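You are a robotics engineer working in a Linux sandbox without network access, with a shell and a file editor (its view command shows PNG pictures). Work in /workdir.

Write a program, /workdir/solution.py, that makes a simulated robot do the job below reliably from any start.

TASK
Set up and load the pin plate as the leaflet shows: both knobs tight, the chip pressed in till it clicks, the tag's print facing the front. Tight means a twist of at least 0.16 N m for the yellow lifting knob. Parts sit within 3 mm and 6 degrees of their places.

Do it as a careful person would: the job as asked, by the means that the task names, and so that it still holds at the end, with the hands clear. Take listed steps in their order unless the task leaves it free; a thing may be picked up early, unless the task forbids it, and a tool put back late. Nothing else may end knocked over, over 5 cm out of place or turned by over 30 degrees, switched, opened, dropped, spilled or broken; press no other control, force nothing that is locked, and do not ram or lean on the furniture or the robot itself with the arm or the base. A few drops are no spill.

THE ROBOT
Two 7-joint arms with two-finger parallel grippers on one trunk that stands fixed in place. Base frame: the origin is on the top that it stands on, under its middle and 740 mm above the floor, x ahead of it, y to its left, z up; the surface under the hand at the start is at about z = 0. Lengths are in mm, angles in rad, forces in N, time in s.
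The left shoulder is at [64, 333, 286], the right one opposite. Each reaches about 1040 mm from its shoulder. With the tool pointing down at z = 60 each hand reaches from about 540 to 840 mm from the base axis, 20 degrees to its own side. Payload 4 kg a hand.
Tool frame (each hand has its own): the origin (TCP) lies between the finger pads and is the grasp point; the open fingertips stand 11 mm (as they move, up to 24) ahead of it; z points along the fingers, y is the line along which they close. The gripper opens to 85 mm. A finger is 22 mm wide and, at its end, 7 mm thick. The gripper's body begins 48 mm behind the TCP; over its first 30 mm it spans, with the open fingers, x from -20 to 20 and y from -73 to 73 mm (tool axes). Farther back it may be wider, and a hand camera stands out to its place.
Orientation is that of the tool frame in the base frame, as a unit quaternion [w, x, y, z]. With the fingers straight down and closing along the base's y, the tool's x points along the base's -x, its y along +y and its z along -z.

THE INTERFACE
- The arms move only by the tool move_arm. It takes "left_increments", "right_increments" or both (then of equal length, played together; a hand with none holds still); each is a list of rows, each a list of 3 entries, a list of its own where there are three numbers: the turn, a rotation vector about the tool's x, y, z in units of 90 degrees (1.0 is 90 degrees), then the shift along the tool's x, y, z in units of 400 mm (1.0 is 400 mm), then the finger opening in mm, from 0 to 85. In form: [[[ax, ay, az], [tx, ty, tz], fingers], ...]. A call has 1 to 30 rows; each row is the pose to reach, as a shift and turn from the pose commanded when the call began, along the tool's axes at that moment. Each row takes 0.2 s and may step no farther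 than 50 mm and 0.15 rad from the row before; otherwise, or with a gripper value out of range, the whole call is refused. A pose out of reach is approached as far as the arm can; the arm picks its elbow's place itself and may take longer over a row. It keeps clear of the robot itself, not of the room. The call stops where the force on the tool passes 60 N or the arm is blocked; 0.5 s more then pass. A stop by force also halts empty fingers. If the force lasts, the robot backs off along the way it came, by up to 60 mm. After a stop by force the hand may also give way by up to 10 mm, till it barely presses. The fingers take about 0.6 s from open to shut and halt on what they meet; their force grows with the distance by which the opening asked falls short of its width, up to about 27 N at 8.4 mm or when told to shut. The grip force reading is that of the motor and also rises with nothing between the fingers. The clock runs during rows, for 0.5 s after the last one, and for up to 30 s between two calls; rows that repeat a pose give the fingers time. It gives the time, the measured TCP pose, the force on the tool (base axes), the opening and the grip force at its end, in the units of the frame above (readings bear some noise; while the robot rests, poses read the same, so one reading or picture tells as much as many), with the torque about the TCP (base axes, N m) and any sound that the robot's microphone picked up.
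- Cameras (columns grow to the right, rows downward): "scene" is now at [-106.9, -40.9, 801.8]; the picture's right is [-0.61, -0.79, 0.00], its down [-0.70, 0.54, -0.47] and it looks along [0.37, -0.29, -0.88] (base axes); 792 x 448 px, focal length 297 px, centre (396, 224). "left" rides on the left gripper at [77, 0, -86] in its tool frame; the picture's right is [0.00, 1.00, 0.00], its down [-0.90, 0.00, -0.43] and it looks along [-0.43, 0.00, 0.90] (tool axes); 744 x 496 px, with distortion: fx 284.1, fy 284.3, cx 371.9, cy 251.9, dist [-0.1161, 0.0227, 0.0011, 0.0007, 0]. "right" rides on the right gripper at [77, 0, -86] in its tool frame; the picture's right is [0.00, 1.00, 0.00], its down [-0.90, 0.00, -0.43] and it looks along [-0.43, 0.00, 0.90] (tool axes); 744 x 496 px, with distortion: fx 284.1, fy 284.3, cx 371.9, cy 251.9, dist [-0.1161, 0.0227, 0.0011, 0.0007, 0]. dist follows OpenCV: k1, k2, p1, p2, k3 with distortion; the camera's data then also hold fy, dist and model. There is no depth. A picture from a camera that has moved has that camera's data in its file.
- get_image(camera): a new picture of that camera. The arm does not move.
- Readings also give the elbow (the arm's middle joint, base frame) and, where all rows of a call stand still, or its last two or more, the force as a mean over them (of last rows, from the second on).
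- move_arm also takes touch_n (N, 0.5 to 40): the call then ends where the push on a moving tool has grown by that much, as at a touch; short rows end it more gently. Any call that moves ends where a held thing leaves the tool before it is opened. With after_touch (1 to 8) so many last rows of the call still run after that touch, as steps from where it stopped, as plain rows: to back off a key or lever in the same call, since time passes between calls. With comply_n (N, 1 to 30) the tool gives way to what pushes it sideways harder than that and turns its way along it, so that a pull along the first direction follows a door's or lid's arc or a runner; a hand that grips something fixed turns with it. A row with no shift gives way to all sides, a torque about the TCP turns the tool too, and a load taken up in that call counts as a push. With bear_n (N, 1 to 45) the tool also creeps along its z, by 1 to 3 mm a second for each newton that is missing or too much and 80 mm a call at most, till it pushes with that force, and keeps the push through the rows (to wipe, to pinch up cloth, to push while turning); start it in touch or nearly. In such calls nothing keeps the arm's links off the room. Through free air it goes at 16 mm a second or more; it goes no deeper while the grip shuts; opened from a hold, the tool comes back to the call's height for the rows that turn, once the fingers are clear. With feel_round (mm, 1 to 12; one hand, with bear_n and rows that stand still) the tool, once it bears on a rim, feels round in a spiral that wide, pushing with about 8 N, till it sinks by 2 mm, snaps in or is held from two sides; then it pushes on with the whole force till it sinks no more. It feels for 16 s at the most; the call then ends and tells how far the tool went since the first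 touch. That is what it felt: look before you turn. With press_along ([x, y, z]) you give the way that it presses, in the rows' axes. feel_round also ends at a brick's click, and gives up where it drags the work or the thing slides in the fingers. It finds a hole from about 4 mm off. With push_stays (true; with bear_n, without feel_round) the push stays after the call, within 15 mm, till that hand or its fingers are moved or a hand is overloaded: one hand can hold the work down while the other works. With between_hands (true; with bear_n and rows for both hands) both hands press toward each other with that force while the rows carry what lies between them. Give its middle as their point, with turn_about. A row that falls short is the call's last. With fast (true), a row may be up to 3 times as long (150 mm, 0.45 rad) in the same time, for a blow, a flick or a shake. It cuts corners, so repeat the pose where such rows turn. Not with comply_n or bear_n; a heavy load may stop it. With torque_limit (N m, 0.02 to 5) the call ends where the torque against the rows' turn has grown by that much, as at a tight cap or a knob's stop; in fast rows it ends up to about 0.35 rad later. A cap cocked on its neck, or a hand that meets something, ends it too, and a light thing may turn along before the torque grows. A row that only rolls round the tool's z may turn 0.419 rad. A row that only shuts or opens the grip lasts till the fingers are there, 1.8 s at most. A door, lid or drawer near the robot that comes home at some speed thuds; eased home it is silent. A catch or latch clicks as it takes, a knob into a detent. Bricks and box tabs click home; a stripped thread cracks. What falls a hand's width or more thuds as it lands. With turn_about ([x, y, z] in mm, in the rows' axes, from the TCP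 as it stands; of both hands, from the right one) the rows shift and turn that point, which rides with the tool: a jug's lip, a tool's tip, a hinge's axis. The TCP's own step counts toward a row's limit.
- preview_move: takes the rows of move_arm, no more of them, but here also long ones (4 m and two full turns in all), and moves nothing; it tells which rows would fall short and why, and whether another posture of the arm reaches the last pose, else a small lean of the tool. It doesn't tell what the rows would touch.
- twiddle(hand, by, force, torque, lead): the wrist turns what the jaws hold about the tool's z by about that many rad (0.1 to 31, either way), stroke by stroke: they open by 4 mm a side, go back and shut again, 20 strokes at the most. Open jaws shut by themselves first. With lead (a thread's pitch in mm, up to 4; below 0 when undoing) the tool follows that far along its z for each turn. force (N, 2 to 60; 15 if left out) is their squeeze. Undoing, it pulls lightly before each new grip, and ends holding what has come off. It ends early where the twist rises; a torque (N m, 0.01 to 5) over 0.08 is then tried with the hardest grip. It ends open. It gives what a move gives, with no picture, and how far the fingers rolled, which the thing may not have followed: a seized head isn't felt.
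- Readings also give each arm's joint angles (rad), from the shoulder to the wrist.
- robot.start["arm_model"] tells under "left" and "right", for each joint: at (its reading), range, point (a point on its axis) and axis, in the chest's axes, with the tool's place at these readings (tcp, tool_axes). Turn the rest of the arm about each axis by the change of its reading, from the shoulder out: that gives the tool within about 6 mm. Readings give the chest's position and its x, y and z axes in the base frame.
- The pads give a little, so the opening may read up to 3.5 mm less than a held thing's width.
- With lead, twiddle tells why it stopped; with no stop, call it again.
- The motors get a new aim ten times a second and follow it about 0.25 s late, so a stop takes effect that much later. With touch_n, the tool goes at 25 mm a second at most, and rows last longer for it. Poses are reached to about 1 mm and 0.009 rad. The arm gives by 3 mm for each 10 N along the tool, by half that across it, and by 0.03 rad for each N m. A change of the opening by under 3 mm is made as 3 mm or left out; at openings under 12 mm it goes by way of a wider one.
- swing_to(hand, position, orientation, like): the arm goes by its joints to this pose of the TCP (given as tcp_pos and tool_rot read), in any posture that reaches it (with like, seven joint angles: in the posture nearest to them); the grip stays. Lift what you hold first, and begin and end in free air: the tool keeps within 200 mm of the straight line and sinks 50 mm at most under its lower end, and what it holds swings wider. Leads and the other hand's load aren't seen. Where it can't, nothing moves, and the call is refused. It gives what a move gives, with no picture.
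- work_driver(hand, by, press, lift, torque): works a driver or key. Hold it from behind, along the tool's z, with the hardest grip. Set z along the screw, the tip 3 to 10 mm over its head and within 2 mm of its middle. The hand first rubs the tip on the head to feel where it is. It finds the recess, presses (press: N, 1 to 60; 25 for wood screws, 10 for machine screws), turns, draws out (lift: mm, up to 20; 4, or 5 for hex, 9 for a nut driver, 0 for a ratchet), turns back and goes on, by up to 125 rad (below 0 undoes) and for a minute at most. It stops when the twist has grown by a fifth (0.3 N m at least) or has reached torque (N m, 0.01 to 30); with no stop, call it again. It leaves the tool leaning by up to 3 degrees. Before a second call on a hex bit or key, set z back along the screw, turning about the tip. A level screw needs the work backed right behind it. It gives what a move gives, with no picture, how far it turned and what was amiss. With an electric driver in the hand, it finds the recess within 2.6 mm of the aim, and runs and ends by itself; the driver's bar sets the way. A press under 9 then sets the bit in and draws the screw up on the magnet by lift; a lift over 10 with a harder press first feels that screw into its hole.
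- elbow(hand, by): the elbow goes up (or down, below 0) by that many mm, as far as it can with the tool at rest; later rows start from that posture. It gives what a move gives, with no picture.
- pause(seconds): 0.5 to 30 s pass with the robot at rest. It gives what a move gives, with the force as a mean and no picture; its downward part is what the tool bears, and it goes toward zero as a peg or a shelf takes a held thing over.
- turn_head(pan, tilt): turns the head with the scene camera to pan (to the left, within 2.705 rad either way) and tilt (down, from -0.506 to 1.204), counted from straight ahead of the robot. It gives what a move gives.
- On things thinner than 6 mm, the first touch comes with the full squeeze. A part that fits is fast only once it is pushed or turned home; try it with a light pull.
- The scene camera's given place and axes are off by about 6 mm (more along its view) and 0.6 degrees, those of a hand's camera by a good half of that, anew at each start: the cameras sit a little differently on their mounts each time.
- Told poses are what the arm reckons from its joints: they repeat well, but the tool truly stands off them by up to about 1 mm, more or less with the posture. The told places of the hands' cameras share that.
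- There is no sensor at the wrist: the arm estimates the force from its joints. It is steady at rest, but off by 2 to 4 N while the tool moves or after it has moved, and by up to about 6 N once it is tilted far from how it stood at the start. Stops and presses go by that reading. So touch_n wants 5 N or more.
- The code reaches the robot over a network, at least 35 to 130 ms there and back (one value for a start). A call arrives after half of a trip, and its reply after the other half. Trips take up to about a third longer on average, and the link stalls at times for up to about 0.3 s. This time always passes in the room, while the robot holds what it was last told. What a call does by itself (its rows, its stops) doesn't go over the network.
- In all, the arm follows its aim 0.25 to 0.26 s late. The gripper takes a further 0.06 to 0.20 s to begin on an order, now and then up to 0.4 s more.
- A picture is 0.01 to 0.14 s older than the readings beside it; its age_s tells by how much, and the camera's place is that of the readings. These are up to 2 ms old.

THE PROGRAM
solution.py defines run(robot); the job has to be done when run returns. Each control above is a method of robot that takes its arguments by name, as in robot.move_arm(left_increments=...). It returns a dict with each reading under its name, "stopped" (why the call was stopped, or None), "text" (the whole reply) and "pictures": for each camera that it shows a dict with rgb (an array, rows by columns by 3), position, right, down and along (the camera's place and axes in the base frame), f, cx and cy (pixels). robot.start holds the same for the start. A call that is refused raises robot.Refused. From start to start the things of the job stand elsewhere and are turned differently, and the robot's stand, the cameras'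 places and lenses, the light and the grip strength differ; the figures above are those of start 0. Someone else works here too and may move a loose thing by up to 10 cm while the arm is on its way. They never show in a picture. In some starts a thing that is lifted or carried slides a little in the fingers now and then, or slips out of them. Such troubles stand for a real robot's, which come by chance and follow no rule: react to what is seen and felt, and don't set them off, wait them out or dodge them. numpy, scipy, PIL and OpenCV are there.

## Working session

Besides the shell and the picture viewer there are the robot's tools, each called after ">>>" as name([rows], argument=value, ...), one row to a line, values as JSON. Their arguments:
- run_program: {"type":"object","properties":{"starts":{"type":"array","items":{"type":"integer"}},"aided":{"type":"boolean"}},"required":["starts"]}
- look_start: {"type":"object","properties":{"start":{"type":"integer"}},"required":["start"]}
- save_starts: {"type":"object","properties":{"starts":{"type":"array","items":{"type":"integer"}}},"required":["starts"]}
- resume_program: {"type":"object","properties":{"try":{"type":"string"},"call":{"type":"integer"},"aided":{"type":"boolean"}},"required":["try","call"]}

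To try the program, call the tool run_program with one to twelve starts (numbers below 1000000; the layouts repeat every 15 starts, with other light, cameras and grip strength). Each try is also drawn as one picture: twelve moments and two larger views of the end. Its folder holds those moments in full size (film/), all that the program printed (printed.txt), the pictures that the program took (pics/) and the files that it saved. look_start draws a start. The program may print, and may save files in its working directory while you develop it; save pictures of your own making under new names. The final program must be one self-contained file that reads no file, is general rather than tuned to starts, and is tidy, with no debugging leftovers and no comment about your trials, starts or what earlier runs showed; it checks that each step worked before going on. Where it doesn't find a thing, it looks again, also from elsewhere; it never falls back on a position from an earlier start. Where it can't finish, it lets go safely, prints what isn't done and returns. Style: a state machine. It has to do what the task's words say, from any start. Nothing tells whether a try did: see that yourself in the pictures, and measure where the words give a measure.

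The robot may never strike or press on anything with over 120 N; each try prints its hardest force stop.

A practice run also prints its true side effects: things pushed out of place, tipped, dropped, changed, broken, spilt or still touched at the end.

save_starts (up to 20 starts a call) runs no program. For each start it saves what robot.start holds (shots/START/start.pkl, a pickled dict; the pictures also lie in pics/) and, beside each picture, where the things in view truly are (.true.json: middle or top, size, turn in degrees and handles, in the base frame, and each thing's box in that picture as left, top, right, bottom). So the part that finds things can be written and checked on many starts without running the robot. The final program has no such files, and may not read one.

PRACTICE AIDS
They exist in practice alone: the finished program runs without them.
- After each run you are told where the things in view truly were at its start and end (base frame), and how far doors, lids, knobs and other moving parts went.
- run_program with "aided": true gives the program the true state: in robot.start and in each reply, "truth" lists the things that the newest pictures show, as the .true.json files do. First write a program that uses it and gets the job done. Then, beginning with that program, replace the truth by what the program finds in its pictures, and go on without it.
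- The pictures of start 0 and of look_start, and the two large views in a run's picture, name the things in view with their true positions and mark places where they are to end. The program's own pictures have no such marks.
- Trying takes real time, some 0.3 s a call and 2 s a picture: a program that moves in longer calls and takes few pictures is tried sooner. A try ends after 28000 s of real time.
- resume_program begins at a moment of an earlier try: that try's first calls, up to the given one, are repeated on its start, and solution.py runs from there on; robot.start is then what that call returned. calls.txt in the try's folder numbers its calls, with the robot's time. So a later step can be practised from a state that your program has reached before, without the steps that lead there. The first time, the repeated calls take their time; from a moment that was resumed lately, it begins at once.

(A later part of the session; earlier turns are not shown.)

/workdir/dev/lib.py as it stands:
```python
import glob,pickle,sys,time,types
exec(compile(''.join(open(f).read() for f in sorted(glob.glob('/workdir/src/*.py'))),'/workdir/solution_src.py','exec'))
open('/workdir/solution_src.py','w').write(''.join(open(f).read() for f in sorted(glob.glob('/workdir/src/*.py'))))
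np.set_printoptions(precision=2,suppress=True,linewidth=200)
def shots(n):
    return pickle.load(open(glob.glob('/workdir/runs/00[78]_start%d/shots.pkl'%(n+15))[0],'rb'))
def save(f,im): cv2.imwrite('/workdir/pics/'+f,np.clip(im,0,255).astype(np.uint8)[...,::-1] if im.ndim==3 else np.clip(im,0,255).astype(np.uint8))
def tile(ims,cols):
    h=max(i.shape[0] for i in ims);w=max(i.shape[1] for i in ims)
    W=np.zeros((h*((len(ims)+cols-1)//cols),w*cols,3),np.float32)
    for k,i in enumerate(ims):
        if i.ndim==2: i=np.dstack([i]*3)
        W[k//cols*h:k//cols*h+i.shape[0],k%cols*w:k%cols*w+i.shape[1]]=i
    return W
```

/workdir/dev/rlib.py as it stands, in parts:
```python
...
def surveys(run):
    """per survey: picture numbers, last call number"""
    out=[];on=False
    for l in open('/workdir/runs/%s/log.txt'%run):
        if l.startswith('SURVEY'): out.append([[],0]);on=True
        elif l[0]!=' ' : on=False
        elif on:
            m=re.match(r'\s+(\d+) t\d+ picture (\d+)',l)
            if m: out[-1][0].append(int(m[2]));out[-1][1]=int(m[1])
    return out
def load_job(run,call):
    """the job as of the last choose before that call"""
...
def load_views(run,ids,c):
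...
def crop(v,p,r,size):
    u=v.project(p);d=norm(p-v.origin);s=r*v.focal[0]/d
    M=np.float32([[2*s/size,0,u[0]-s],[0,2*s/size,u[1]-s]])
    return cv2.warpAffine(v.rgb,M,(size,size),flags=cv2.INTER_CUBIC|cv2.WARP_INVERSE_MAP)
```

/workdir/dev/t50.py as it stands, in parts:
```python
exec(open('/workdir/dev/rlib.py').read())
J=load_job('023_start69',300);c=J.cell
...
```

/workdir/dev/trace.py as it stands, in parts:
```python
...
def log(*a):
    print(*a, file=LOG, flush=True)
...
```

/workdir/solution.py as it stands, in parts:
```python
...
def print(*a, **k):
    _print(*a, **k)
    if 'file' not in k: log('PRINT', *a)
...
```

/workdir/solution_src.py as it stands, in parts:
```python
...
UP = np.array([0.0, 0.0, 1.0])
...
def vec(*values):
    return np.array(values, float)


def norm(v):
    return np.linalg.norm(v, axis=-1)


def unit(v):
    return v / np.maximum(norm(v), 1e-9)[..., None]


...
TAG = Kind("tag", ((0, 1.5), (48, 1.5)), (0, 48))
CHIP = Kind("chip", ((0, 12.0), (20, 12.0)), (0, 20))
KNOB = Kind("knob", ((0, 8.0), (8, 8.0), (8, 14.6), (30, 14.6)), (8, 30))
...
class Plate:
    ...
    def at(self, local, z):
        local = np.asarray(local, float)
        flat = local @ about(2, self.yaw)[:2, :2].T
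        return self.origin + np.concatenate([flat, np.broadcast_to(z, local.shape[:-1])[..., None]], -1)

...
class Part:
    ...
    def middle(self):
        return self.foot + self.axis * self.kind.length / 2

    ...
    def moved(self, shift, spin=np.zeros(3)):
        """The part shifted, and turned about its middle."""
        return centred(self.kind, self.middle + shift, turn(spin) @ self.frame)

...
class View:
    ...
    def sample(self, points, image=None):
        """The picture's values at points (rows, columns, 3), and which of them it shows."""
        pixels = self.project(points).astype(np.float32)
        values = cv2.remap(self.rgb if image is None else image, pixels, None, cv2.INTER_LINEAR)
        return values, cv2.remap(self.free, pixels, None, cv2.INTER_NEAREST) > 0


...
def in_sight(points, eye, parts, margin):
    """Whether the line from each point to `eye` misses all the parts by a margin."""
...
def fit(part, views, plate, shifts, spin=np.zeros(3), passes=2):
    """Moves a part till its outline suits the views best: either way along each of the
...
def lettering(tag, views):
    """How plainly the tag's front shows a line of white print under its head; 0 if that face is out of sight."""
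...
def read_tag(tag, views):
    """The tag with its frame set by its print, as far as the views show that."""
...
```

>>> run_program(starts=[70,71,72,73,74,75,76,77,78,79,80,81])

```text
start 70: the program ran to its end; ended at 1302 s after 737 calls; force stops 0; side effects: none; picture: runs/026_start70/film.png
truly, at the start (base frame, mm): nest pin middle [286.0, -668.0, 25.0], turned 90.0 degrees; nest pin middle [286.0, -632.0, 25.0], turned 90.0 degrees; nest pin middle [250.0, -668.0, 25.0], turned 90.0 degrees; nest pin middle [286.0, -148.0, 25.0], turned 90.0 degrees; nest pin middle [286.0, -112.0, 25.0], turned 90.0 degrees; nest pin middle [250.0, -148.0, 25.0], turned 90.0 degrees; nest pin middle [250.0, -632.0, 25.0], turned 90.0 degrees; nest pin middle [214.0, -668.0, 25.0], turned 90.0 degrees; nest pin middle [214.0, -632.0, 25.0], turned 90.0 degrees; nest pin middle [250.0, -112.0, 25.0], turned 90.0 degrees; nest pin middle [214.0, -148.0, 25.0], turned 90.0 degrees; nest pin middle [214.0, -112.0, 25.0], turned 90.0 degrees; brass billet middle [240.0, -770.0, 30.0], turned 57.0 degrees; aluminium billet middle [152.0, 74.0, 30.0], turned 45.0 degrees; aluminium billet middle [65.0, -418.0, 30.0], turned -79.0 degrees; brass billet middle [328.0, -21.0, 30.0], turned -21.0 degrees
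truly, at the end (base frame, mm): nest pin middle [166.0, -318.0, 29.0], turned 61.0 degrees; nest pin middle [131.0, -338.0, 29.0], turned 59.0 degrees; nest pin middle [140.0, -417.0, 29.0], turned 61.0 degrees; nest pin middle [275.0, -338.0, 29.0], turned 105.0 degrees; nest pin middle [223.0, -442.0, 29.0], turned 75.0 degrees; nest pin middle [231.0, -313.0, 29.0], turned 90.0 degrees; nest pin middle [165.0, -358.0, 29.0], turned 11.0 degrees; nest pin middle [183.0, -442.0, 29.0], turned 62.0 degrees; nest pin middle [139.0, -467.0, 29.0], turned 60.0 degrees; nest pin middle [232.0, -363.0, 29.0], turned 135.0 degrees; nest pin middle [257.0, -422.0, 29.0], turned 90.0 degrees; nest pin middle [257.0, -462.0, 29.0], turned 15.0 degrees; brass billet middle [246.0, -442.0, 50.0], turned 87.0 degrees; aluminium billet middle [245.0, -337.0, 50.0], turned 105.0 degrees; aluminium billet middle [154.0, -443.0, 50.0], turned -49.0 degrees; brass billet middle [153.0, -339.0, 50.0], turned 11.0 degrees
fetch: the brass billet is not where it was
The pin plate is set up and loaded.

start 71: the program ran to its end; ended at 1633 s after 865 calls; force stops 0; side effects: none; picture: runs/026_start71/film.png
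truly, at the start (base frame, mm): nest pin middle [286.0, -668.0, 25.0], turned 90.0 degrees; nest pin middle [286.0, -632.0, 25.0], turned 90.0 degrees; nest pin middle [250.0, -668.0, 25.0], turned 90.0 degrees; nest pin middle [286.0, -148.0, 25.0], turned 90.0 degrees; nest pin middle [286.0, -112.0, 25.0], turned 90.0 degrees; nest pin middle [250.0, -148.0, 25.0], turned 90.0 degrees; nest pin middle [250.0, -632.0, 25.0], turned 90.0 degrees; nest pin middle [214.0, -668.0, 25.0], turned 90.0 degrees; nest pin middle [214.0, -632.0, 25.0], turned 90.0 degrees; nest pin middle [250.0, -112.0, 25.0], turned 90.0 degrees; nest pin middle [214.0, -148.0, 25.0], turned 90.0 degrees; nest pin middle [214.0, -112.0, 25.0], turned 90.0 degrees; brass billet middle [161.0, -847.0, 30.0], turned 59.0 degrees; aluminium billet middle [298.0, 11.0, 30.0], turned 159.0 degrees; aluminium billet middle [61.0, -422.0, 30.0], turned 180.0 degrees; brass billet middle [332.0, -71.0, 30.0], turned 14.0 degrees
truly, at the end (base frame, mm): nest pin middle [165.0, -318.0, 29.0], turned 66.0 degrees; nest pin middle [131.0, -338.0, 29.0], turned -179.0 degrees; nest pin middle [139.0, -417.0, 29.0], turned 60.0 degrees; nest pin middle [223.0, -442.0, 29.0], turned -47.0 degrees; nest pin middle [275.0, -338.0, 29.0], turned 75.0 degrees; nest pin middle [232.0, -313.0, 29.0], turned 90.0 degrees; nest pin middle [165.0, -358.0, 29.0], turned 24.0 degrees; nest pin middle [183.0, -442.0, 29.0], turned 62.0 degrees; nest pin middle [140.0, -467.0, 29.0], turned 60.0 degrees; nest pin middle [231.0, -363.0, 29.0], turned 158.0 degrees; nest pin middle [257.0, -422.0, 29.0], turned 30.0 degrees; nest pin middle [257.0, -462.0, 29.0], turned 14.0 degrees; brass billet middle [246.0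, -442.0, 50.0], turned 104.0 degrees; aluminium billet middle [246.0, -339.0, 50.0], turned -171.0 degrees; aluminium billet middle [153.0, -441.0, 50.0], turned -165.0 degrees; brass billet middle [153.0, -337.0, 50.0], turned 22.0 degrees
seat: the left arm fell short: stopped in row 13 (left hand): the held thing left the tool; the commanded pose is now the measured one
carry: the right arm did not arrive: stopped (right hand): the held thing left the tool; the commanded pose is now the measured one
fetch: the brass billet is not where it was
seat: the brass billet does not go in
The pin plate is set up and loaded.

start 72: the program ran to its end; ended at 1536 s after 839 calls; force stops 0; side effects: none; picture: runs/026_start72/film.png
truly, at the start (base frame, mm): nest pin middle [286.0, -668.0, 25.0], turned 90.0 degrees; nest pin middle [286.0, -632.0, 25.0], turned 90.0 degrees; nest pin middle [250.0, -668.0, 25.0], turned 90.0 degrees; nest pin middle [286.0, -148.0, 25.0], turned 90.0 degrees; nest pin middle [286.0, -112.0, 25.0], turned 90.0 degrees; nest pin middle [250.0, -148.0, 25.0], turned 90.0 degrees; nest pin middle [250.0, -632.0, 25.0], turned 90.0 degrees; nest pin middle [214.0, -668.0, 25.0], turned 90.0 degrees; nest pin middle [214.0, -632.0, 25.0], turned 90.0 degrees; nest pin middle [250.0, -112.0, 25.0], turned 90.0 degrees; nest pin middle [214.0, -148.0, 25.0], turned 90.0 degrees; nest pin middle [214.0, -112.0, 25.0], turned 90.0 degrees; brass billet middle [313.0, -446.0, 30.0], turned 135.0 degrees; aluminium billet middle [19.0, -201.0, 30.0], turned 104.0 degrees; aluminium billet middle [112.0, -781.0, 30.0], turned 96.0 degrees; brass billet middle [90.0, 72.0, 30.0], turned -115.0 degrees
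truly, at the end (base frame, mm): nest pin middle [165.0, -318.0, 29.0], turned 90.0 degrees; nest pin middle [131.0, -338.0, 29.0], turned 60.0 degrees; nest pin middle [140.0, -417.0, 29.0], turned 60.0 degrees; nest pin middle [275.0, -338.0, 29.0], turned 105.0 degrees; nest pin middle [223.0, -442.0, 29.0], turned 90.0 degrees; nest pin middle [232.0, -313.0, 29.0], turned 90.0 degrees; nest pin middle [166.0, -358.0, 29.0], turned 1.0 degrees; nest pin middle [183.0, -442.0, 29.0], turned 60.0 degrees; nest pin middle [139.0, -467.0, 29.0], turned 60.0 degrees; nest pin middle [232.0, -363.0, 29.0], turned 135.0 degrees; nest pin middle [258.0, -422.0, 29.0], turned 90.0 degrees; nest pin middle [258.0, -462.0, 29.0], turned 44.0 degrees; brass billet middle [155.0, -339.0, 50.0], turned 89.0 degrees; aluminium billet middle [154.0, -444.0, 50.0], turned 149.0 degrees; aluminium billet middle [246.0, -338.0, 50.0], turned 164.0 degrees; brass billet middle [247.0, -441.0, 50.0], turned 125.0 degrees
press: the chip is not in its pocket
fetch: the aluminium billet is not where it was
The pin plate is set up and loaded.

start 73: the program ran to its end; ended at 1215 s after 704 calls; force stops 0; side effects: none; picture: runs/026_start73/film.png
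truly, at the start (base frame, mm): nest pin middle [286.0, -668.0, 25.0], turned 90.0 degrees; nest pin middle [286.0, -632.0, 25.0], turned 90.0 degrees; nest pin middle [250.0, -668.0, 25.0], turned 90.0 degrees; nest pin middle [286.0, -148.0, 25.0], turned 90.0 degrees; nest pin middle [286.0, -112.0, 25.0], turned 90.0 degrees; nest pin middle [250.0, -148.0, 25.0], turned 90.0 degrees; nest pin middle [250.0, -632.0, 25.0], turned 90.0 degrees; nest pin middle [214.0, -668.0, 25.0], turned 90.0 degrees; nest pin middle [214.0, -632.0, 25.0], turned 90.0 degrees; nest pin middle [250.0, -112.0, 25.0], turned 90.0 degrees; nest pin middle [214.0, -148.0, 25.0], turned 90.0 degrees; nest pin middle [214.0, -112.0, 25.0], turned 90.0 degrees; brass billet middle [344.0, -493.0, 30.0], turned 9.0 degrees; aluminium billet middle [253.0, -5.0, 30.0], turned -113.0 degrees; aluminium billet middle [257.0, -781.0, 30.0], turned -120.0 degrees; brass billet middle [160.0, 38.0, 30.0], turned 20.0 degrees
truly, at the end (base frame, mm): nest pin middle [166.0, -318.0, 29.0], turned 60.0 degrees; nest pin middle [131.0, -338.0, 29.0], turned 60.0 degrees; nest pin middle [140.0, -417.0, 29.0], turned 60.0 degrees; nest pin middle [275.0, -338.0, 29.0], turned 105.0 degrees; nest pin middle [223.0, -442.0, 29.0], turned 90.0 degrees; nest pin middle [232.0, -313.0, 29.0], turned 90.0 degrees; nest pin middle [166.0, -358.0, 29.0], turned 30.0 degrees; nest pin middle [183.0, -442.0, 29.0], turned 60.0 degrees; nest pin middle [139.0, -467.0, 29.0], turned 60.0 degrees; nest pin middle [232.0, -363.0, 29.0], turned 135.0 degrees; nest pin middle [257.0, -462.0, 29.0], turned 30.0 degrees; nest pin middle [257.0, -422.0, 29.0], turned 105.0 degrees; brass billet middle [246.0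, -441.0, 50.0], turned 9.0 degrees; aluminium billet middle [247.0, -338.0, 50.0], turned -83.0 degrees; aluminium billet middle [155.0, -442.0, 50.0], turned -45.0 degrees; brass billet middle [154.0, -339.0, 50.0], turned 65.0 degrees
The pin plate is set up and loaded.

start 74: the program ran to its end; ended at 1242 s after 735 calls; force stops 0; side effects: none; picture: runs/026_start74/film.png
truly, at the start (base frame, mm): nest pin middle [286.0, -668.0, 25.0], turned 90.0 degrees; nest pin middle [286.0, -632.0, 25.0], turned 90.0 degrees; nest pin middle [250.0, -668.0, 25.0], turned 90.0 degrees; nest pin middle [286.0, -148.0, 25.0], turned 90.0 degrees; nest pin middle [286.0, -112.0, 25.0], turned 90.0 degrees; nest pin middle [250.0, -148.0, 25.0], turned 90.0 degrees; nest pin middle [250.0, -632.0, 25.0], turned 90.0 degrees; nest pin middle [214.0, -668.0, 25.0], turned 90.0 degrees; nest pin middle [214.0, -632.0, 25.0], turned 90.0 degrees; nest pin middle [250.0, -112.0, 25.0], turned 90.0 degrees; nest pin middle [214.0, -148.0, 25.0], turned 90.0 degrees; nest pin middle [214.0, -112.0, 25.0], turned 90.0 degrees; brass billet middle [113.0, -749.0, 30.0], turned 77.0 degrees; aluminium billet middle [355.0, -196.0, 30.0], turned 8.0 degrees; aluminium billet middle [83.0, -565.0, 30.0], turned 160.0 degrees; brass billet middle [126.0, 37.0, 30.0], turned 121.0 degrees
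truly, at the end (base frame, mm): nest pin middle [165.0, -318.0, 29.0], turned 60.0 degrees; nest pin middle [131.0, -338.0, 29.0], turned 57.0 degrees; nest pin middle [139.0, -417.0, 29.0], turned 60.0 degrees; nest pin middle [275.0, -338.0, 29.0], turned 123.0 degrees; nest pin middle [223.0, -442.0, 29.0], turned 105.0 degrees; nest pin middle [257.0, -462.0, 29.0], turned -100.0 degrees; nest pin middle [166.0, -358.0, 29.0], turned 15.0 degrees; nest pin middle [182.0, -442.0, 29.0], turned 60.0 degrees; nest pin middle [140.0, -467.0, 29.0], turned 60.0 degrees; nest pin middle [231.0, -313.0, 29.0], turned 90.0 degrees; nest pin middle [232.0, -363.0, 29.0], turned 135.0 degrees; brass billet middle [245.0, -441.0, 50.0], turned 122.0 degrees; aluminium billet middle [246.0, -338.0, 50.0], turned 7.0 degrees; aluminium billet middle [153.0, -442.0, 50.0], turned 176.0 degrees; brass billet middle [154.0, -339.0, 50.0], turned -179.0 degrees; green order tag middle [132.0, -512.0, 31.0], turned 90.0 degrees
carry: the right arm did not arrive: stopped (right hand): the held thing left the tool; the commanded pose is now the measured one
The pin plate is set up and loaded.

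start 75: the program ran to its end; ended at 1445 s after 808 calls; force stops 0; side effects: none; picture: runs/026_start75/film.png
truly, at the start (base frame, mm): nest pin middle [286.0, -668.0, 25.0], turned 90.0 degrees; nest pin middle [286.0, -632.0, 25.0], turned 90.0 degrees; nest pin middle [250.0, -668.0, 25.0], turned 90.0 degrees; nest pin middle [286.0, -148.0, 25.0], turned 90.0 degrees; nest pin middle [286.0, -112.0, 25.0], turned 90.0 degrees; nest pin middle [250.0, -148.0, 25.0], turned 90.0 degrees; nest pin middle [250.0, -632.0, 25.0], turned 90.0 degrees; nest pin middle [214.0, -668.0, 25.0], turned 90.0 degrees; nest pin middle [214.0, -632.0, 25.0], turned 90.0 degrees; nest pin middle [250.0, -112.0, 25.0], turned 90.0 degrees; nest pin middle [214.0, -148.0, 25.0], turned 90.0 degrees; nest pin middle [214.0, -112.0, 25.0], turned 90.0 degrees; brass billet middle [343.0, -739.0, 30.0], turned 109.0 degrees; aluminium billet middle [286.0, 40.0, 30.0], turned -28.0 degrees; aluminium billet middle [-38.0, -703.0, 30.0], turned 36.0 degrees; brass billet middle [344.0, -316.0, 30.0], turned 36.0 degrees
truly, at the end (base frame, mm): nest pin middle [165.0, -319.0, 29.0], turned 45.0 degrees; nest pin middle [131.0, -338.0, 29.0], turned 60.0 degrees; nest pin middle [139.0, -417.0, 29.0], turned 59.0 degrees; nest pin middle [275.0, -338.0, 29.0], turned 105.0 degrees; nest pin middle [223.0, -442.0, 29.0], turned 90.0 degrees; nest pin middle [231.0, -313.0, 29.0], turned 90.0 degrees; nest pin middle [165.0, -358.0, 29.0], turned 15.0 degrees; nest pin middle [183.0, -442.0, 29.0], turned 60.0 degrees; nest pin middle [140.0, -467.0, 29.0], turned 60.0 degrees; nest pin middle [232.0, -363.0, 29.0], turned 135.0 degrees; nest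 pin middle [257.0, -422.0, 29.0], turned 90.0 degrees; nest pin middle [257.0, -462.0, 29.0], turned 15.0 degrees; brass billet middle [245.0, -442.0, 50.0], turned 127.0 degrees; aluminium billet middle [246.0, -338.0, 50.0], turned 2.0 degrees; aluminium billet middle [152.0, -441.0, 50.0], turned 81.0 degrees; brass billet middle [154.0, -339.0, 50.0], turned 5.0 degrees
fetch: the brass billet is not where it was
The pin plate is set up and loaded.

start 76: the program ran to its end; ended at 1264 s after 710 calls; force stops 0; side effects: none; picture: runs/026_start76/film.png
truly, at the start (base frame, mm): nest pin middle [286.0, -718.0, 25.0], turned 90.0 degrees; nest pin middle [286.0, -682.0, 25.0], turned 90.0 degrees; nest pin middle [250.0, -718.0, 25.0], turned 90.0 degrees; nest pin middle [286.0, -198.0, 25.0], turned 90.0 degrees; nest pin middle [286.0, -162.0, 25.0], turned 90.0 degrees; nest pin middle [250.0, -198.0, 25.0], turned 90.0 degrees; nest pin middle [250.0, -682.0, 25.0], turned 90.0 degrees; nest pin middle [214.0, -718.0, 25.0], turned 90.0 degrees; nest pin middle [214.0, -682.0, 25.0], turned 90.0 degrees; nest pin middle [250.0, -162.0, 25.0], turned 90.0 degrees; nest pin middle [214.0, -198.0, 25.0], turned 90.0 degrees; nest pin middle [214.0, -162.0, 25.0], turned 90.0 degrees; brass billet middle [196.0, -832.0, 30.0], turned 118.0 degrees; aluminium billet middle [357.0, -253.0, 30.0], turned -47.0 degrees; aluminium billet middle [1.0, -846.0, 30.0], turned -70.0 degrees; brass billet middle [44.0, -413.0, 30.0], turned 44.0 degrees
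truly, at the end (base frame, mm): nest pin middle [165.0, -368.0, 29.0], turned 75.0 degrees; nest pin middle [131.0, -388.0, 29.0], turned 30.0 degrees; nest pin middle [140.0, -467.0, 29.0], turned 31.0 degrees; nest pin middle [258.0, -472.0, 29.0], turned 30.0 degrees; nest pin middle [257.0, -512.0, 29.0], turned -15.0 degrees; nest pin middle [274.0, -388.0, 29.0], turned 150.0 degrees; nest pin middle [165.0, -408.0, 29.0], turned 15.0 degrees; nest pin middle [139.0, -517.0, 29.0], turned 75.0 degrees; nest pin middle [183.0, -492.0, 29.0], turned 104.0 degrees; nest pin middle [223.0, -492.0, 29.0], turned 45.0 degrees; nest pin middle [231.0, -363.0, 29.0], turned 105.0 degrees; nest pin middle [231.0, -413.0, 29.0], turned 150.0 degrees; brass billet middle [154.0, -389.0, 50.0], turned 89.0 degrees; aluminium billet middle [155.0, -492.0, 50.0], turned -138.0 degrees; aluminium billet middle [246.0, -389.0, 50.0], turned -70.0 degrees; brass billet middle [245.0, -492.0, 50.0], turned 149.0 degrees
The pin plate is set up and loaded.

start 77: the program ran to its end; ended at 1149 s after 681 calls; force stops 0; side effects: none; picture: runs/026_start77/film.png
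truly, at the start (base frame, mm): nest pin middle [286.0, -668.0, 25.0], turned 90.0 degrees; nest pin middle [286.0, -632.0, 25.0], turned 90.0 degrees; nest pin middle [250.0, -668.0, 25.0], turned 90.0 degrees; nest pin middle [286.0, -148.0, 25.0], turned 90.0 degrees; nest pin middle [286.0, -112.0, 25.0], turned 90.0 degrees; nest pin middle [250.0, -148.0, 25.0], turned 90.0 degrees; nest pin middle [250.0, -632.0, 25.0], turned 90.0 degrees; nest pin middle [214.0, -668.0, 25.0], turned 90.0 degrees; nest pin middle [207.0, -594.0, 6.0], turned 5.0 degrees; nest pin middle [250.0, -112.0, 25.0], turned 90.0 degrees; nest pin middle [214.0, -148.0, 25.0], turned 90.0 degrees; nest pin middle [214.0, -112.0, 25.0], turned 90.0 degrees; brass billet middle [47.0, -774.0, 30.0], turned 32.0 degrees; aluminium billet middle [31.0, -107.0, 30.0], turned 83.0 degrees; aluminium billet middle [317.0, -537.0, 30.0], turned 56.0 degrees; brass billet middle [110.0, -203.0, 30.0], turned 72.0 degrees
truly, at the end (base frame, mm): nest pin middle [140.0, -467.0, 29.0], turned 31.0 degrees; nest pin middle [139.0, -417.0, 29.0], turned 31.0 degrees; nest pin middle [275.0, -338.0, 29.0], turned 150.0 degrees; nest pin middle [257.0, -462.0, 29.0], turned 30.0 degrees; nest pin middle [231.0, -313.0, 29.0], turned 90.0 degrees; nest pin middle [223.0, -442.0, 29.0], turned 123.0 degrees; nest pin middle [183.0, -442.0, 29.0], turned 60.0 degrees; nest pin middle [131.0, -338.0, 29.0], turned 48.0 degrees; nest pin middle [232.0, -363.0, 29.0], turned 135.0 degrees; nest pin middle [165.0, -318.0, 29.0], turned 90.0 degrees; nest pin middle [166.0, -358.0, 29.0], turned 120.0 degrees; brass billet middle [247.0, -442.0, 50.0], turned 91.0 degrees; aluminium billet middle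 [246.0, -337.0, 50.0], turned 173.0 degrees; aluminium billet middle [154.0, -443.0, 50.0], turned 87.0 degrees; brass billet middle [153.0, -339.0, 50.0], turned 102.0 degrees; green order tag middle [132.0, -512.0, 31.0], turned 90.0 degrees
The pin plate is set up and loaded.

start 78: the program ran to its end; ended at 1266 s after 739 calls; force stops 0; side effects: none; picture: runs/026_start78/film.png
truly, at the start (base frame, mm): nest pin middle [286.0, -668.0, 25.0], turned 90.0 degrees; nest pin middle [286.0, -632.0, 25.0], turned 90.0 degrees; nest pin middle [250.0, -668.0, 25.0], turned 90.0 degrees; nest pin middle [286.0, -148.0, 25.0], turned 90.0 degrees; nest pin middle [286.0, -112.0, 25.0], turned 90.0 degrees; nest pin middle [250.0, -148.0, 25.0], turned 90.0 degrees; nest pin middle [250.0, -632.0, 25.0], turned 90.0 degrees; nest pin middle [214.0, -668.0, 25.0], turned 90.0 degrees; nest pin middle [214.0, -632.0, 25.0], turned 90.0 degrees; nest pin middle [250.0, -112.0, 25.0], turned 90.0 degrees; nest pin middle [214.0, -148.0, 25.0], turned 90.0 degrees; nest pin middle [214.0, -112.0, 25.0], turned 90.0 degrees; brass billet middle [4.0, -665.0, 30.0], turned -39.0 degrees; aluminium billet middle [251.0, 5.0, 30.0], turned 170.0 degrees; aluminium billet middle [142.0, -773.0, 30.0], turned 99.0 degrees; brass billet middle [76.0, -226.0, 30.0], turned -35.0 degrees
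truly, at the end (base frame, mm): nest pin middle [165.0, -318.0, 29.0], turned 58.0 degrees; nest pin middle [131.0, -338.0, 29.0], turned 60.0 degrees; nest pin middle [139.0, -417.0, 29.0], turned 61.0 degrees; nest pin middle [274.0, -338.0, 29.0], turned 105.0 degrees; nest pin middle [223.0, -442.0, 29.0], turned 92.0 degrees; nest pin middle [231.0, -313.0, 29.0], turned 89.0 degrees; nest pin middle [166.0, -358.0, 29.0], turned 15.0 degrees; nest pin middle [182.0, -442.0, 29.0], turned 60.0 degrees; nest pin middle [139.0, -467.0, 29.0], turned 59.0 degrees; nest pin middle [232.0, -363.0, 29.0], turned 135.0 degrees; nest pin middle [257.0, -462.0, 29.0], turned 45.0 degrees; nest pin middle [257.0, -422.0, 29.0], turned 121.0 degrees; brass billet middle [247.0, -442.0, 50.0], turned 6.0 degrees; aluminium billet middle [245.0, -337.0, 50.0], turned -160.0 degrees; aluminium billet middle [154.0, -441.0, 50.0], turned -171.0 degrees; brass billet middle [153.0, -338.0, 50.0], turned -50.0 degrees
fetch: the knob is not where it was
The pin plate is set up and loaded.

start 79: the program ran to its end; ended at 1356 s after 754 calls; force stops 0; side effects: none; picture: runs/026_start79/film.png
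truly, at the start (base frame, mm): nest pin middle [286.0, -668.0, 25.0], turned 90.0 degrees; nest pin middle [286.0, -632.0, 25.0], turned 90.0 degrees; nest pin middle [250.0, -668.0, 25.0], turned 90.0 degrees; nest pin middle [286.0, -148.0, 25.0], turned 90.0 degrees; nest pin middle [286.0, -112.0, 25.0], turned 90.0 degrees; nest pin middle [250.0, -148.0, 25.0], turned 90.0 degrees; nest pin middle [250.0, -632.0, 25.0], turned 90.0 degrees; nest pin middle [214.0, -668.0, 25.0], turned 90.0 degrees; nest pin middle [214.0, -632.0, 25.0], turned 90.0 degrees; nest pin middle [250.0, -112.0, 25.0], turned 90.0 degrees; nest pin middle [214.0, -148.0, 25.0], turned 90.0 degrees; nest pin middle [214.0, -112.0, 25.0], turned 90.0 degrees; brass billet middle [279.0, -774.0, 30.0], turned 66.0 degrees; aluminium billet middle [357.0, -246.0, 30.0], turned -49.0 degrees; aluminium billet middle [363.0, -687.0, 30.0], turned -43.0 degrees; brass billet middle [332.0, -57.0, 30.0], turned -56.0 degrees
truly, at the end (base frame, mm): nest pin middle [140.0, -417.0, 29.0], turned 60.0 degrees; nest pin middle [131.0, -338.0, 29.0], turned 60.0 degrees; nest pin middle [140.0, -467.0, 29.0], turned 30.0 degrees; nest pin middle [275.0, -338.0, 29.0], turned 92.0 degrees; nest pin middle [223.0, -442.0, 29.0], turned 105.0 degrees; nest pin middle [232.0, -313.0, 29.0], turned 90.0 degrees; nest pin middle [166.0, -318.0, 29.0], turned 60.0 degrees; nest pin middle [183.0, -442.0, 29.0], turned 62.0 degrees; nest pin middle [165.0, -358.0, 29.0], turned 15.0 degrees; nest pin middle [232.0, -363.0, 29.0], turned 135.0 degrees; nest pin middle [258.0, -462.0, 29.0], turned 18.0 degrees; brass billet middle [247.0, -441.0, 50.0], turned 65.0 degrees; aluminium billet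 middle [155.0, -442.0, 50.0], turned -90.0 degrees; aluminium billet middle [246.0, -338.0, 50.0], turned 32.0 degrees; brass billet middle [153.0, -339.0, 50.0], turned -41.0 degrees; green order tag middle [132.0, -512.0, 31.0], turned 90.0 degrees
fetch: the aluminium billet is not where it was
The pin plate is set up and loaded.

start 80: the program ran to its end; ended at 1318 s after 758 calls; force stops 0; side effects: none; picture: runs/026_start80/film.png
truly, at the start (base frame, mm): nest pin middle [294.0, -715.0, 6.0], turned 1.0 degrees; nest pin middle [286.0, -632.0, 25.0], turned 90.0 degrees; nest pin middle [250.0, -668.0, 25.0], turned 90.0 degrees; nest pin middle [286.0, -148.0, 25.0], turned 90.0 degrees; nest pin middle [286.0, -112.0, 25.0], turned 90.0 degrees; nest pin middle [250.0, -148.0, 25.0], turned 90.0 degrees; nest pin middle [250.0, -632.0, 25.0], turned 90.0 degrees; nest pin middle [214.0, -668.0, 25.0], turned 90.0 degrees; nest pin middle [214.0, -632.0, 25.0], turned 90.0 degrees; nest pin middle [250.0, -112.0, 25.0], turned 90.0 degrees; nest pin middle [214.0, -148.0, 25.0], turned 90.0 degrees; nest pin middle [214.0, -112.0, 25.0], turned 90.0 degrees; brass billet middle [157.0, -776.0, 30.0], turned 41.0 degrees; aluminium billet middle [340.0, -293.0, 30.0], turned -179.0 degrees; aluminium billet middle [8.0, -784.0, 30.0], turned 142.0 degrees; brass billet middle [142.0, 13.0, 30.0], turned 45.0 degrees
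truly, at the end (base frame, mm): nest pin middle [131.0, -338.0, 29.0], turned -77.0 degrees; nest pin middle [165.0, -318.0, 29.0], turned 91.0 degrees; nest pin middle [139.0, -417.0, 29.0], turned 60.0 degrees; nest pin middle [232.0, -313.0, 29.0], turned 75.0 degrees; nest pin middle [232.0, -363.0, 29.0], turned 45.0 degrees; nest pin middle [223.0, -442.0, 29.0], turned 104.0 degrees; nest pin middle [165.0, -358.0, 29.0], turned 15.0 degrees; nest pin middle [182.0, -442.0, 29.0], turned 60.0 degrees; nest pin middle [139.0, -467.0, 29.0], turned 60.0 degrees; nest pin middle [275.0, -338.0, 29.0], turned 103.0 degrees; nest pin middle [257.0, -462.0, 29.0], turned 16.0 degrees; brass billet middle [247.0, -442.0, 50.0], turned 86.0 degrees; aluminium billet middle [154.0, -442.0, 50.0], turned -179.0 degrees; aluminium billet middle [247.0, -337.0, 50.0], turned -114.0 degrees; brass billet middle [154.0, -338.0, 50.0], turned 90.0 degrees; green order tag middle [132.0, -512.0, 31.0], turned 90.0 degrees
release: the pin did not stay where it was put
fetch: the aluminium billet is not where it was
The pin plate is set up and loaded.

start 81: the program ran to its end; ended at 1437 s after 805 calls; force stops 0; side effects: none; picture: runs/026_start81/film.png
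truly, at the start (base frame, mm): nest pin middle [286.0, -668.0, 25.0], turned 90.0 degrees; nest pin middle [286.0, -632.0, 25.0], turned 90.0 degrees; nest pin middle [250.0, -668.0, 25.0], turned 90.0 degrees; nest pin middle [286.0, -148.0, 25.0], turned 90.0 degrees; nest pin middle [286.0, -112.0, 25.0], turned 90.0 degrees; nest pin middle [250.0, -148.0, 25.0], turned 90.0 degrees; nest pin middle [250.0, -632.0, 25.0], turned 90.0 degrees; nest pin middle [214.0, -668.0, 25.0], turned 90.0 degrees; nest pin middle [214.0, -632.0, 25.0], turned 90.0 degrees; nest pin middle [250.0, -112.0, 25.0], turned 90.0 degrees; nest pin middle [214.0, -148.0, 25.0], turned 90.0 degrees; nest pin middle [214.0, -112.0, 25.0], turned 90.0 degrees; brass billet middle [334.0, -534.0, 30.0], turned 38.0 degrees; aluminium billet middle [48.0, -204.0, 30.0], turned 142.0 degrees; aluminium billet middle [107.0, -724.0, 30.0], turned -1.0 degrees; brass billet middle [318.0, -292.0, 30.0], turned -83.0 degrees
truly, at the end (base frame, mm): nest pin middle [257.0, -462.0, 29.0], turned 75.0 degrees; nest pin middle [257.0, -422.0, 29.0], turned -37.0 degrees; nest pin middle [275.0, -338.0, 29.0], turned 165.0 degrees; nest pin middle [131.0, -338.0, 29.0], turned 135.0 degrees; nest pin middle [165.0, -318.0, 29.0], turned 105.0 degrees; nest pin middle [165.0, -357.0, 29.0], turned 135.0 degrees; nest pin middle [223.0, -442.0, 29.0], turned 105.0 degrees; nest pin middle [183.0, -442.0, 29.0], turned 60.0 degrees; nest pin middle [139.0, -467.0, 29.0], turned 90.0 degrees; nest pin middle [140.0, -417.0, 29.0], turned 120.0 degrees; nest pin middle [232.0, -313.0, 29.0], turned 90.0 degrees; nest pin middle [232.0, -363.0, 29.0], turned 135.0 degrees; brass billet middle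 [246.0, -442.0, 50.0], turned 39.0 degrees; aluminium billet middle [246.0, -338.0, 50.0], turned 169.0 degrees; aluminium billet middle [153.0, -442.0, 50.0], turned 59.0 degrees; brass billet middle [153.0, -338.0, 50.0], turned -98.0 degrees
carry: the right arm did not arrive: stopped (right hand): the held thing left the tool; the commanded pose is now the measured one
lift: the right arm fell short: stopped in row 3 (right hand): the held thing left the tool; the commanded pose is now the measured one
The pin plate is set up and loaded.
```

```bash
cd /workdir; cp solution.py dev/sol_026.py; python3 -c "
from PIL import Image
im=Image.open('runs/026_start72/film.png');print(im.size)"; ls runs/026_start72/film runs/026_start72 | head -30; cat runs/026_start72/printed.txt | head
```

```text
(1280, 1000)
runs/026_start72:
calls.txt
film
film.png
log.txt
p000.pkl
p001.pkl
p002.pkl
p003.pkl
p004.pkl
p005.pkl
p006.pkl
p007.pkl
p008.pkl
p009.pkl
p010.pkl
p011.pkl
p012.pkl
p013.pkl
p014.pkl
p015.pkl
p016.pkl
p017.pkl
p018.pkl
p019.pkl
p020.pkl
p021.pkl
p022.pkl
p023.pkl
p024.pkl
press: the chip is not in its pocket
fetch: the aluminium billet is not where it was
The pin plate is set up and loaded.
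```

View /workdir/runs/026_start72/film.png

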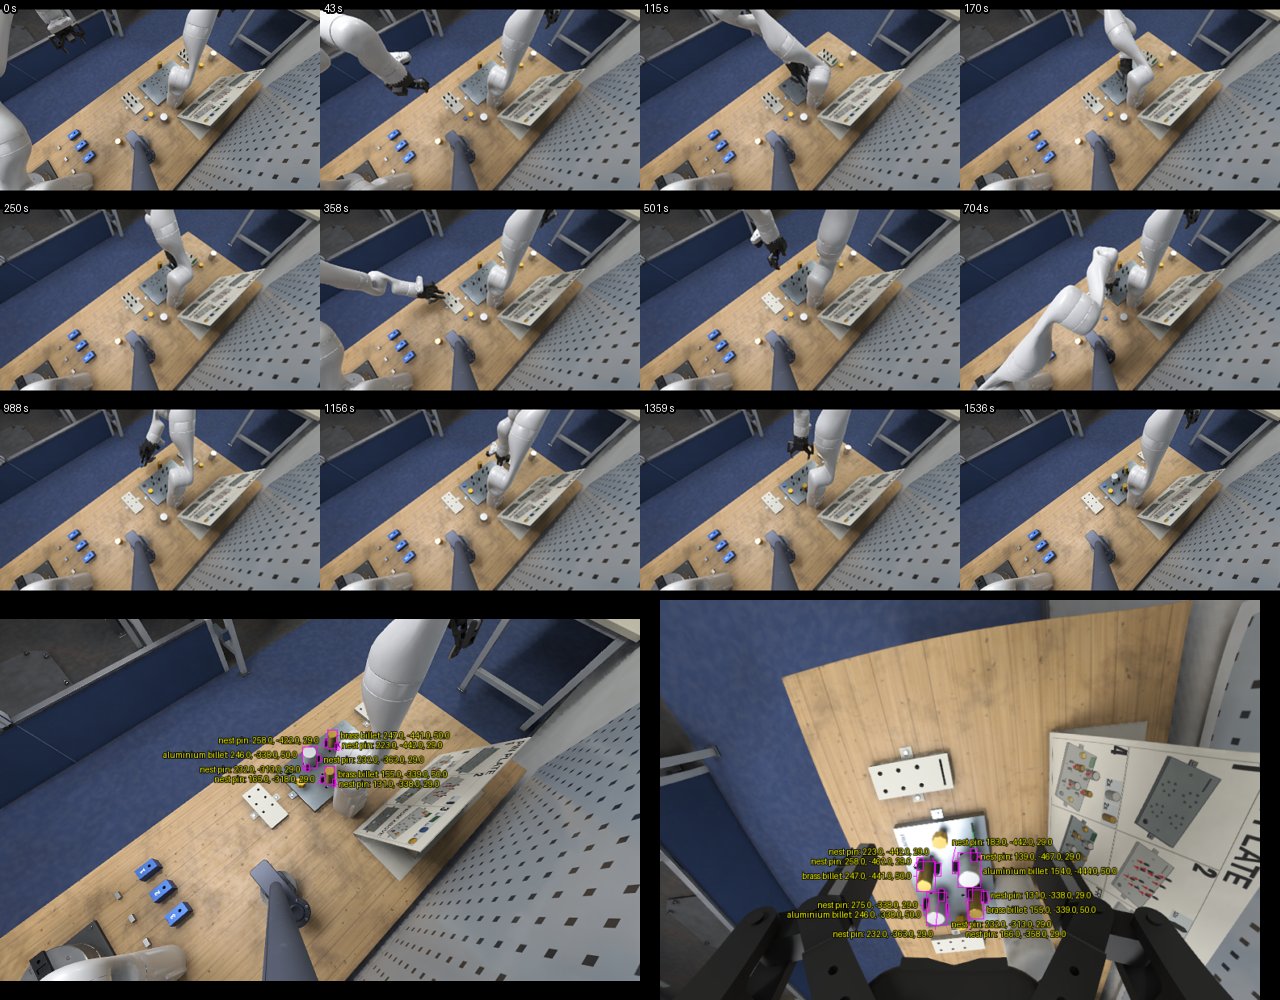

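```bash
cd /workdir; cat > dev/verify.py <<'E'
# per start: close crops of the last survey (tag front, chip, knobs, whole plate), and logged twist/click
exec(open('/workdir/dev/rlib.py').read())
rows=[]
for d in sorted(glob.glob('/workdir/runs/%s_start*'%sys.argv[1])):
    run=d.split('/')[-1];ids,call=surveys(run)[-1]
    J=load_job(run,call+1);c=J.cell;V,_=load_views(run,ids,c)
    G={}
    for g in J.goals: G.setdefault(g.place.kind,[]).append(g.place)
    def best(p,want,others):
        ok=[v for v in V if v.sample(p.middle[None,None])[1].all() and in_sight(p.head-4*UP+p.frame[:,0]*2,v.origin,others,2)] or V
        return max(ok,key=lambda v:unit(v.origin-p.middle)@unit(want)/norm(v.origin-p.middle))
    allp=[g.place for g in J.goals];ims=[]
    for p,want,r in [(G[TAG][0],vec(1,0,0.3),40),(G[CHIP][0],vec(0,0,1),32),(G[KNOB][0],vec(0,1,0.6),32),(G[KNOB][1],vec(0,1,.6),32)]:
        ims.append(crop(best(p,want,[o for o in allp if o is not p]),p.middle,r,150))
    mid=c.plate.at((0,0),40);ims.append(crop(min(V,key=lambda v:norm((v.origin-mid)[:2]-(90,0))),mid,190,150))
    im=np.hstack(ims).astype(np.uint8).copy();cv2.putText(im,run[9:],(2,16),0,0.6,(255,0,0),2);rows.append(im)
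    L=open(d+'/log.txt').read()
    tw=[]
    for blk in L.split('\nTIGHTEN\n')[1:]:
        blk=re.split(r'\n[A-Z]',blk)[0];T=[float(m.split()[2]) for m in re.findall(r' T \[([^\]]*)\]',blk)];tw.append('%.2f'%max(T[-8:]))
    zs=[round(fit(p.moved(3*UP),V,c.plate,np.diag([1.2,1.2,4.]))[0].middle[2]-p.middle[2],1) for p in G[KNOB]+G[CHIP]]
    t=read_tag(G[TAG][0],V)
    print(run,'twist',tw,'snaps',len(re.findall('snap',L)),'over home (knob,knob,chip)',*zs,'print contrast %.2f'%lettering(G[TAG][0],V),'stops',re.findall(r'hardest[^|]*',L)[-1:])
save('v.png',tile(rows,2))
E
OPENBLAS_NUM_THREADS=1 python3 dev/verify.py 026
```

```text
026_start70 twist ['0.27', '0.47'] snaps 1 over home (knob,knob,chip) 0.1 -0.2 0.8 print contrast 0.37 stops []
026_start71 twist ['0.97', '0.73'] snaps 1 over home (knob,knob,chip) -0.1 -0.7 0.9 print contrast 0.48 stops []
026_start72 twist ['0.43', '0.76'] snaps 1 over home (knob,knob,chip) -0.2 -0.2 0.8 print contrast 0.37 stops []
026_start73 twist ['0.25', '0.63'] snaps 1 over home (knob,knob,chip) -0.1 -0.9 0.6 print contrast 0.44 stops []
026_start74 twist ['0.62', '0.23'] snaps 1 over home (knob,knob,chip) 0.8 -0.2 1.0 print contrast 0.52 stops []
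026_start75 twist ['0.43', '0.44'] snaps 1 over home (knob,knob,chip) 0.6 -0.8 0.7 print contrast 0.45 stops []
026_start76 twist ['0.53', '0.39'] snaps 1 over home (knob,knob,chip) 0.6 -1.0 0.9 print contrast 0.46 stops []
026_start77 twist ['0.53', '0.52'] snaps 1 over home (knob,knob,chip) -0.1 -0.6 0.9 print contrast 0.44 stops []
026_start78 twist ['0.17', '0.48'] snaps 1 over home (knob,knob,chip) 0.7 -0.3 1.0 print contrast 0.45 stops []
026_start79 twist ['0.90', '0.52'] snaps 1 over home (knob,knob,chip) -0.2 -0.9 0.1 print contrast 0.39 stops []
026_start80 twist ['0.49', '0.53'] snaps 1 over home (knob,knob,chip) -0.1 -0.1 1.0 print contrast 0.44 stops []
026_start81 twist ['0.65', '0.64'] snaps 1 over home (knob,knob,chip) -1.0 -0.2 -0.0 print contrast 0.37 stops []
```

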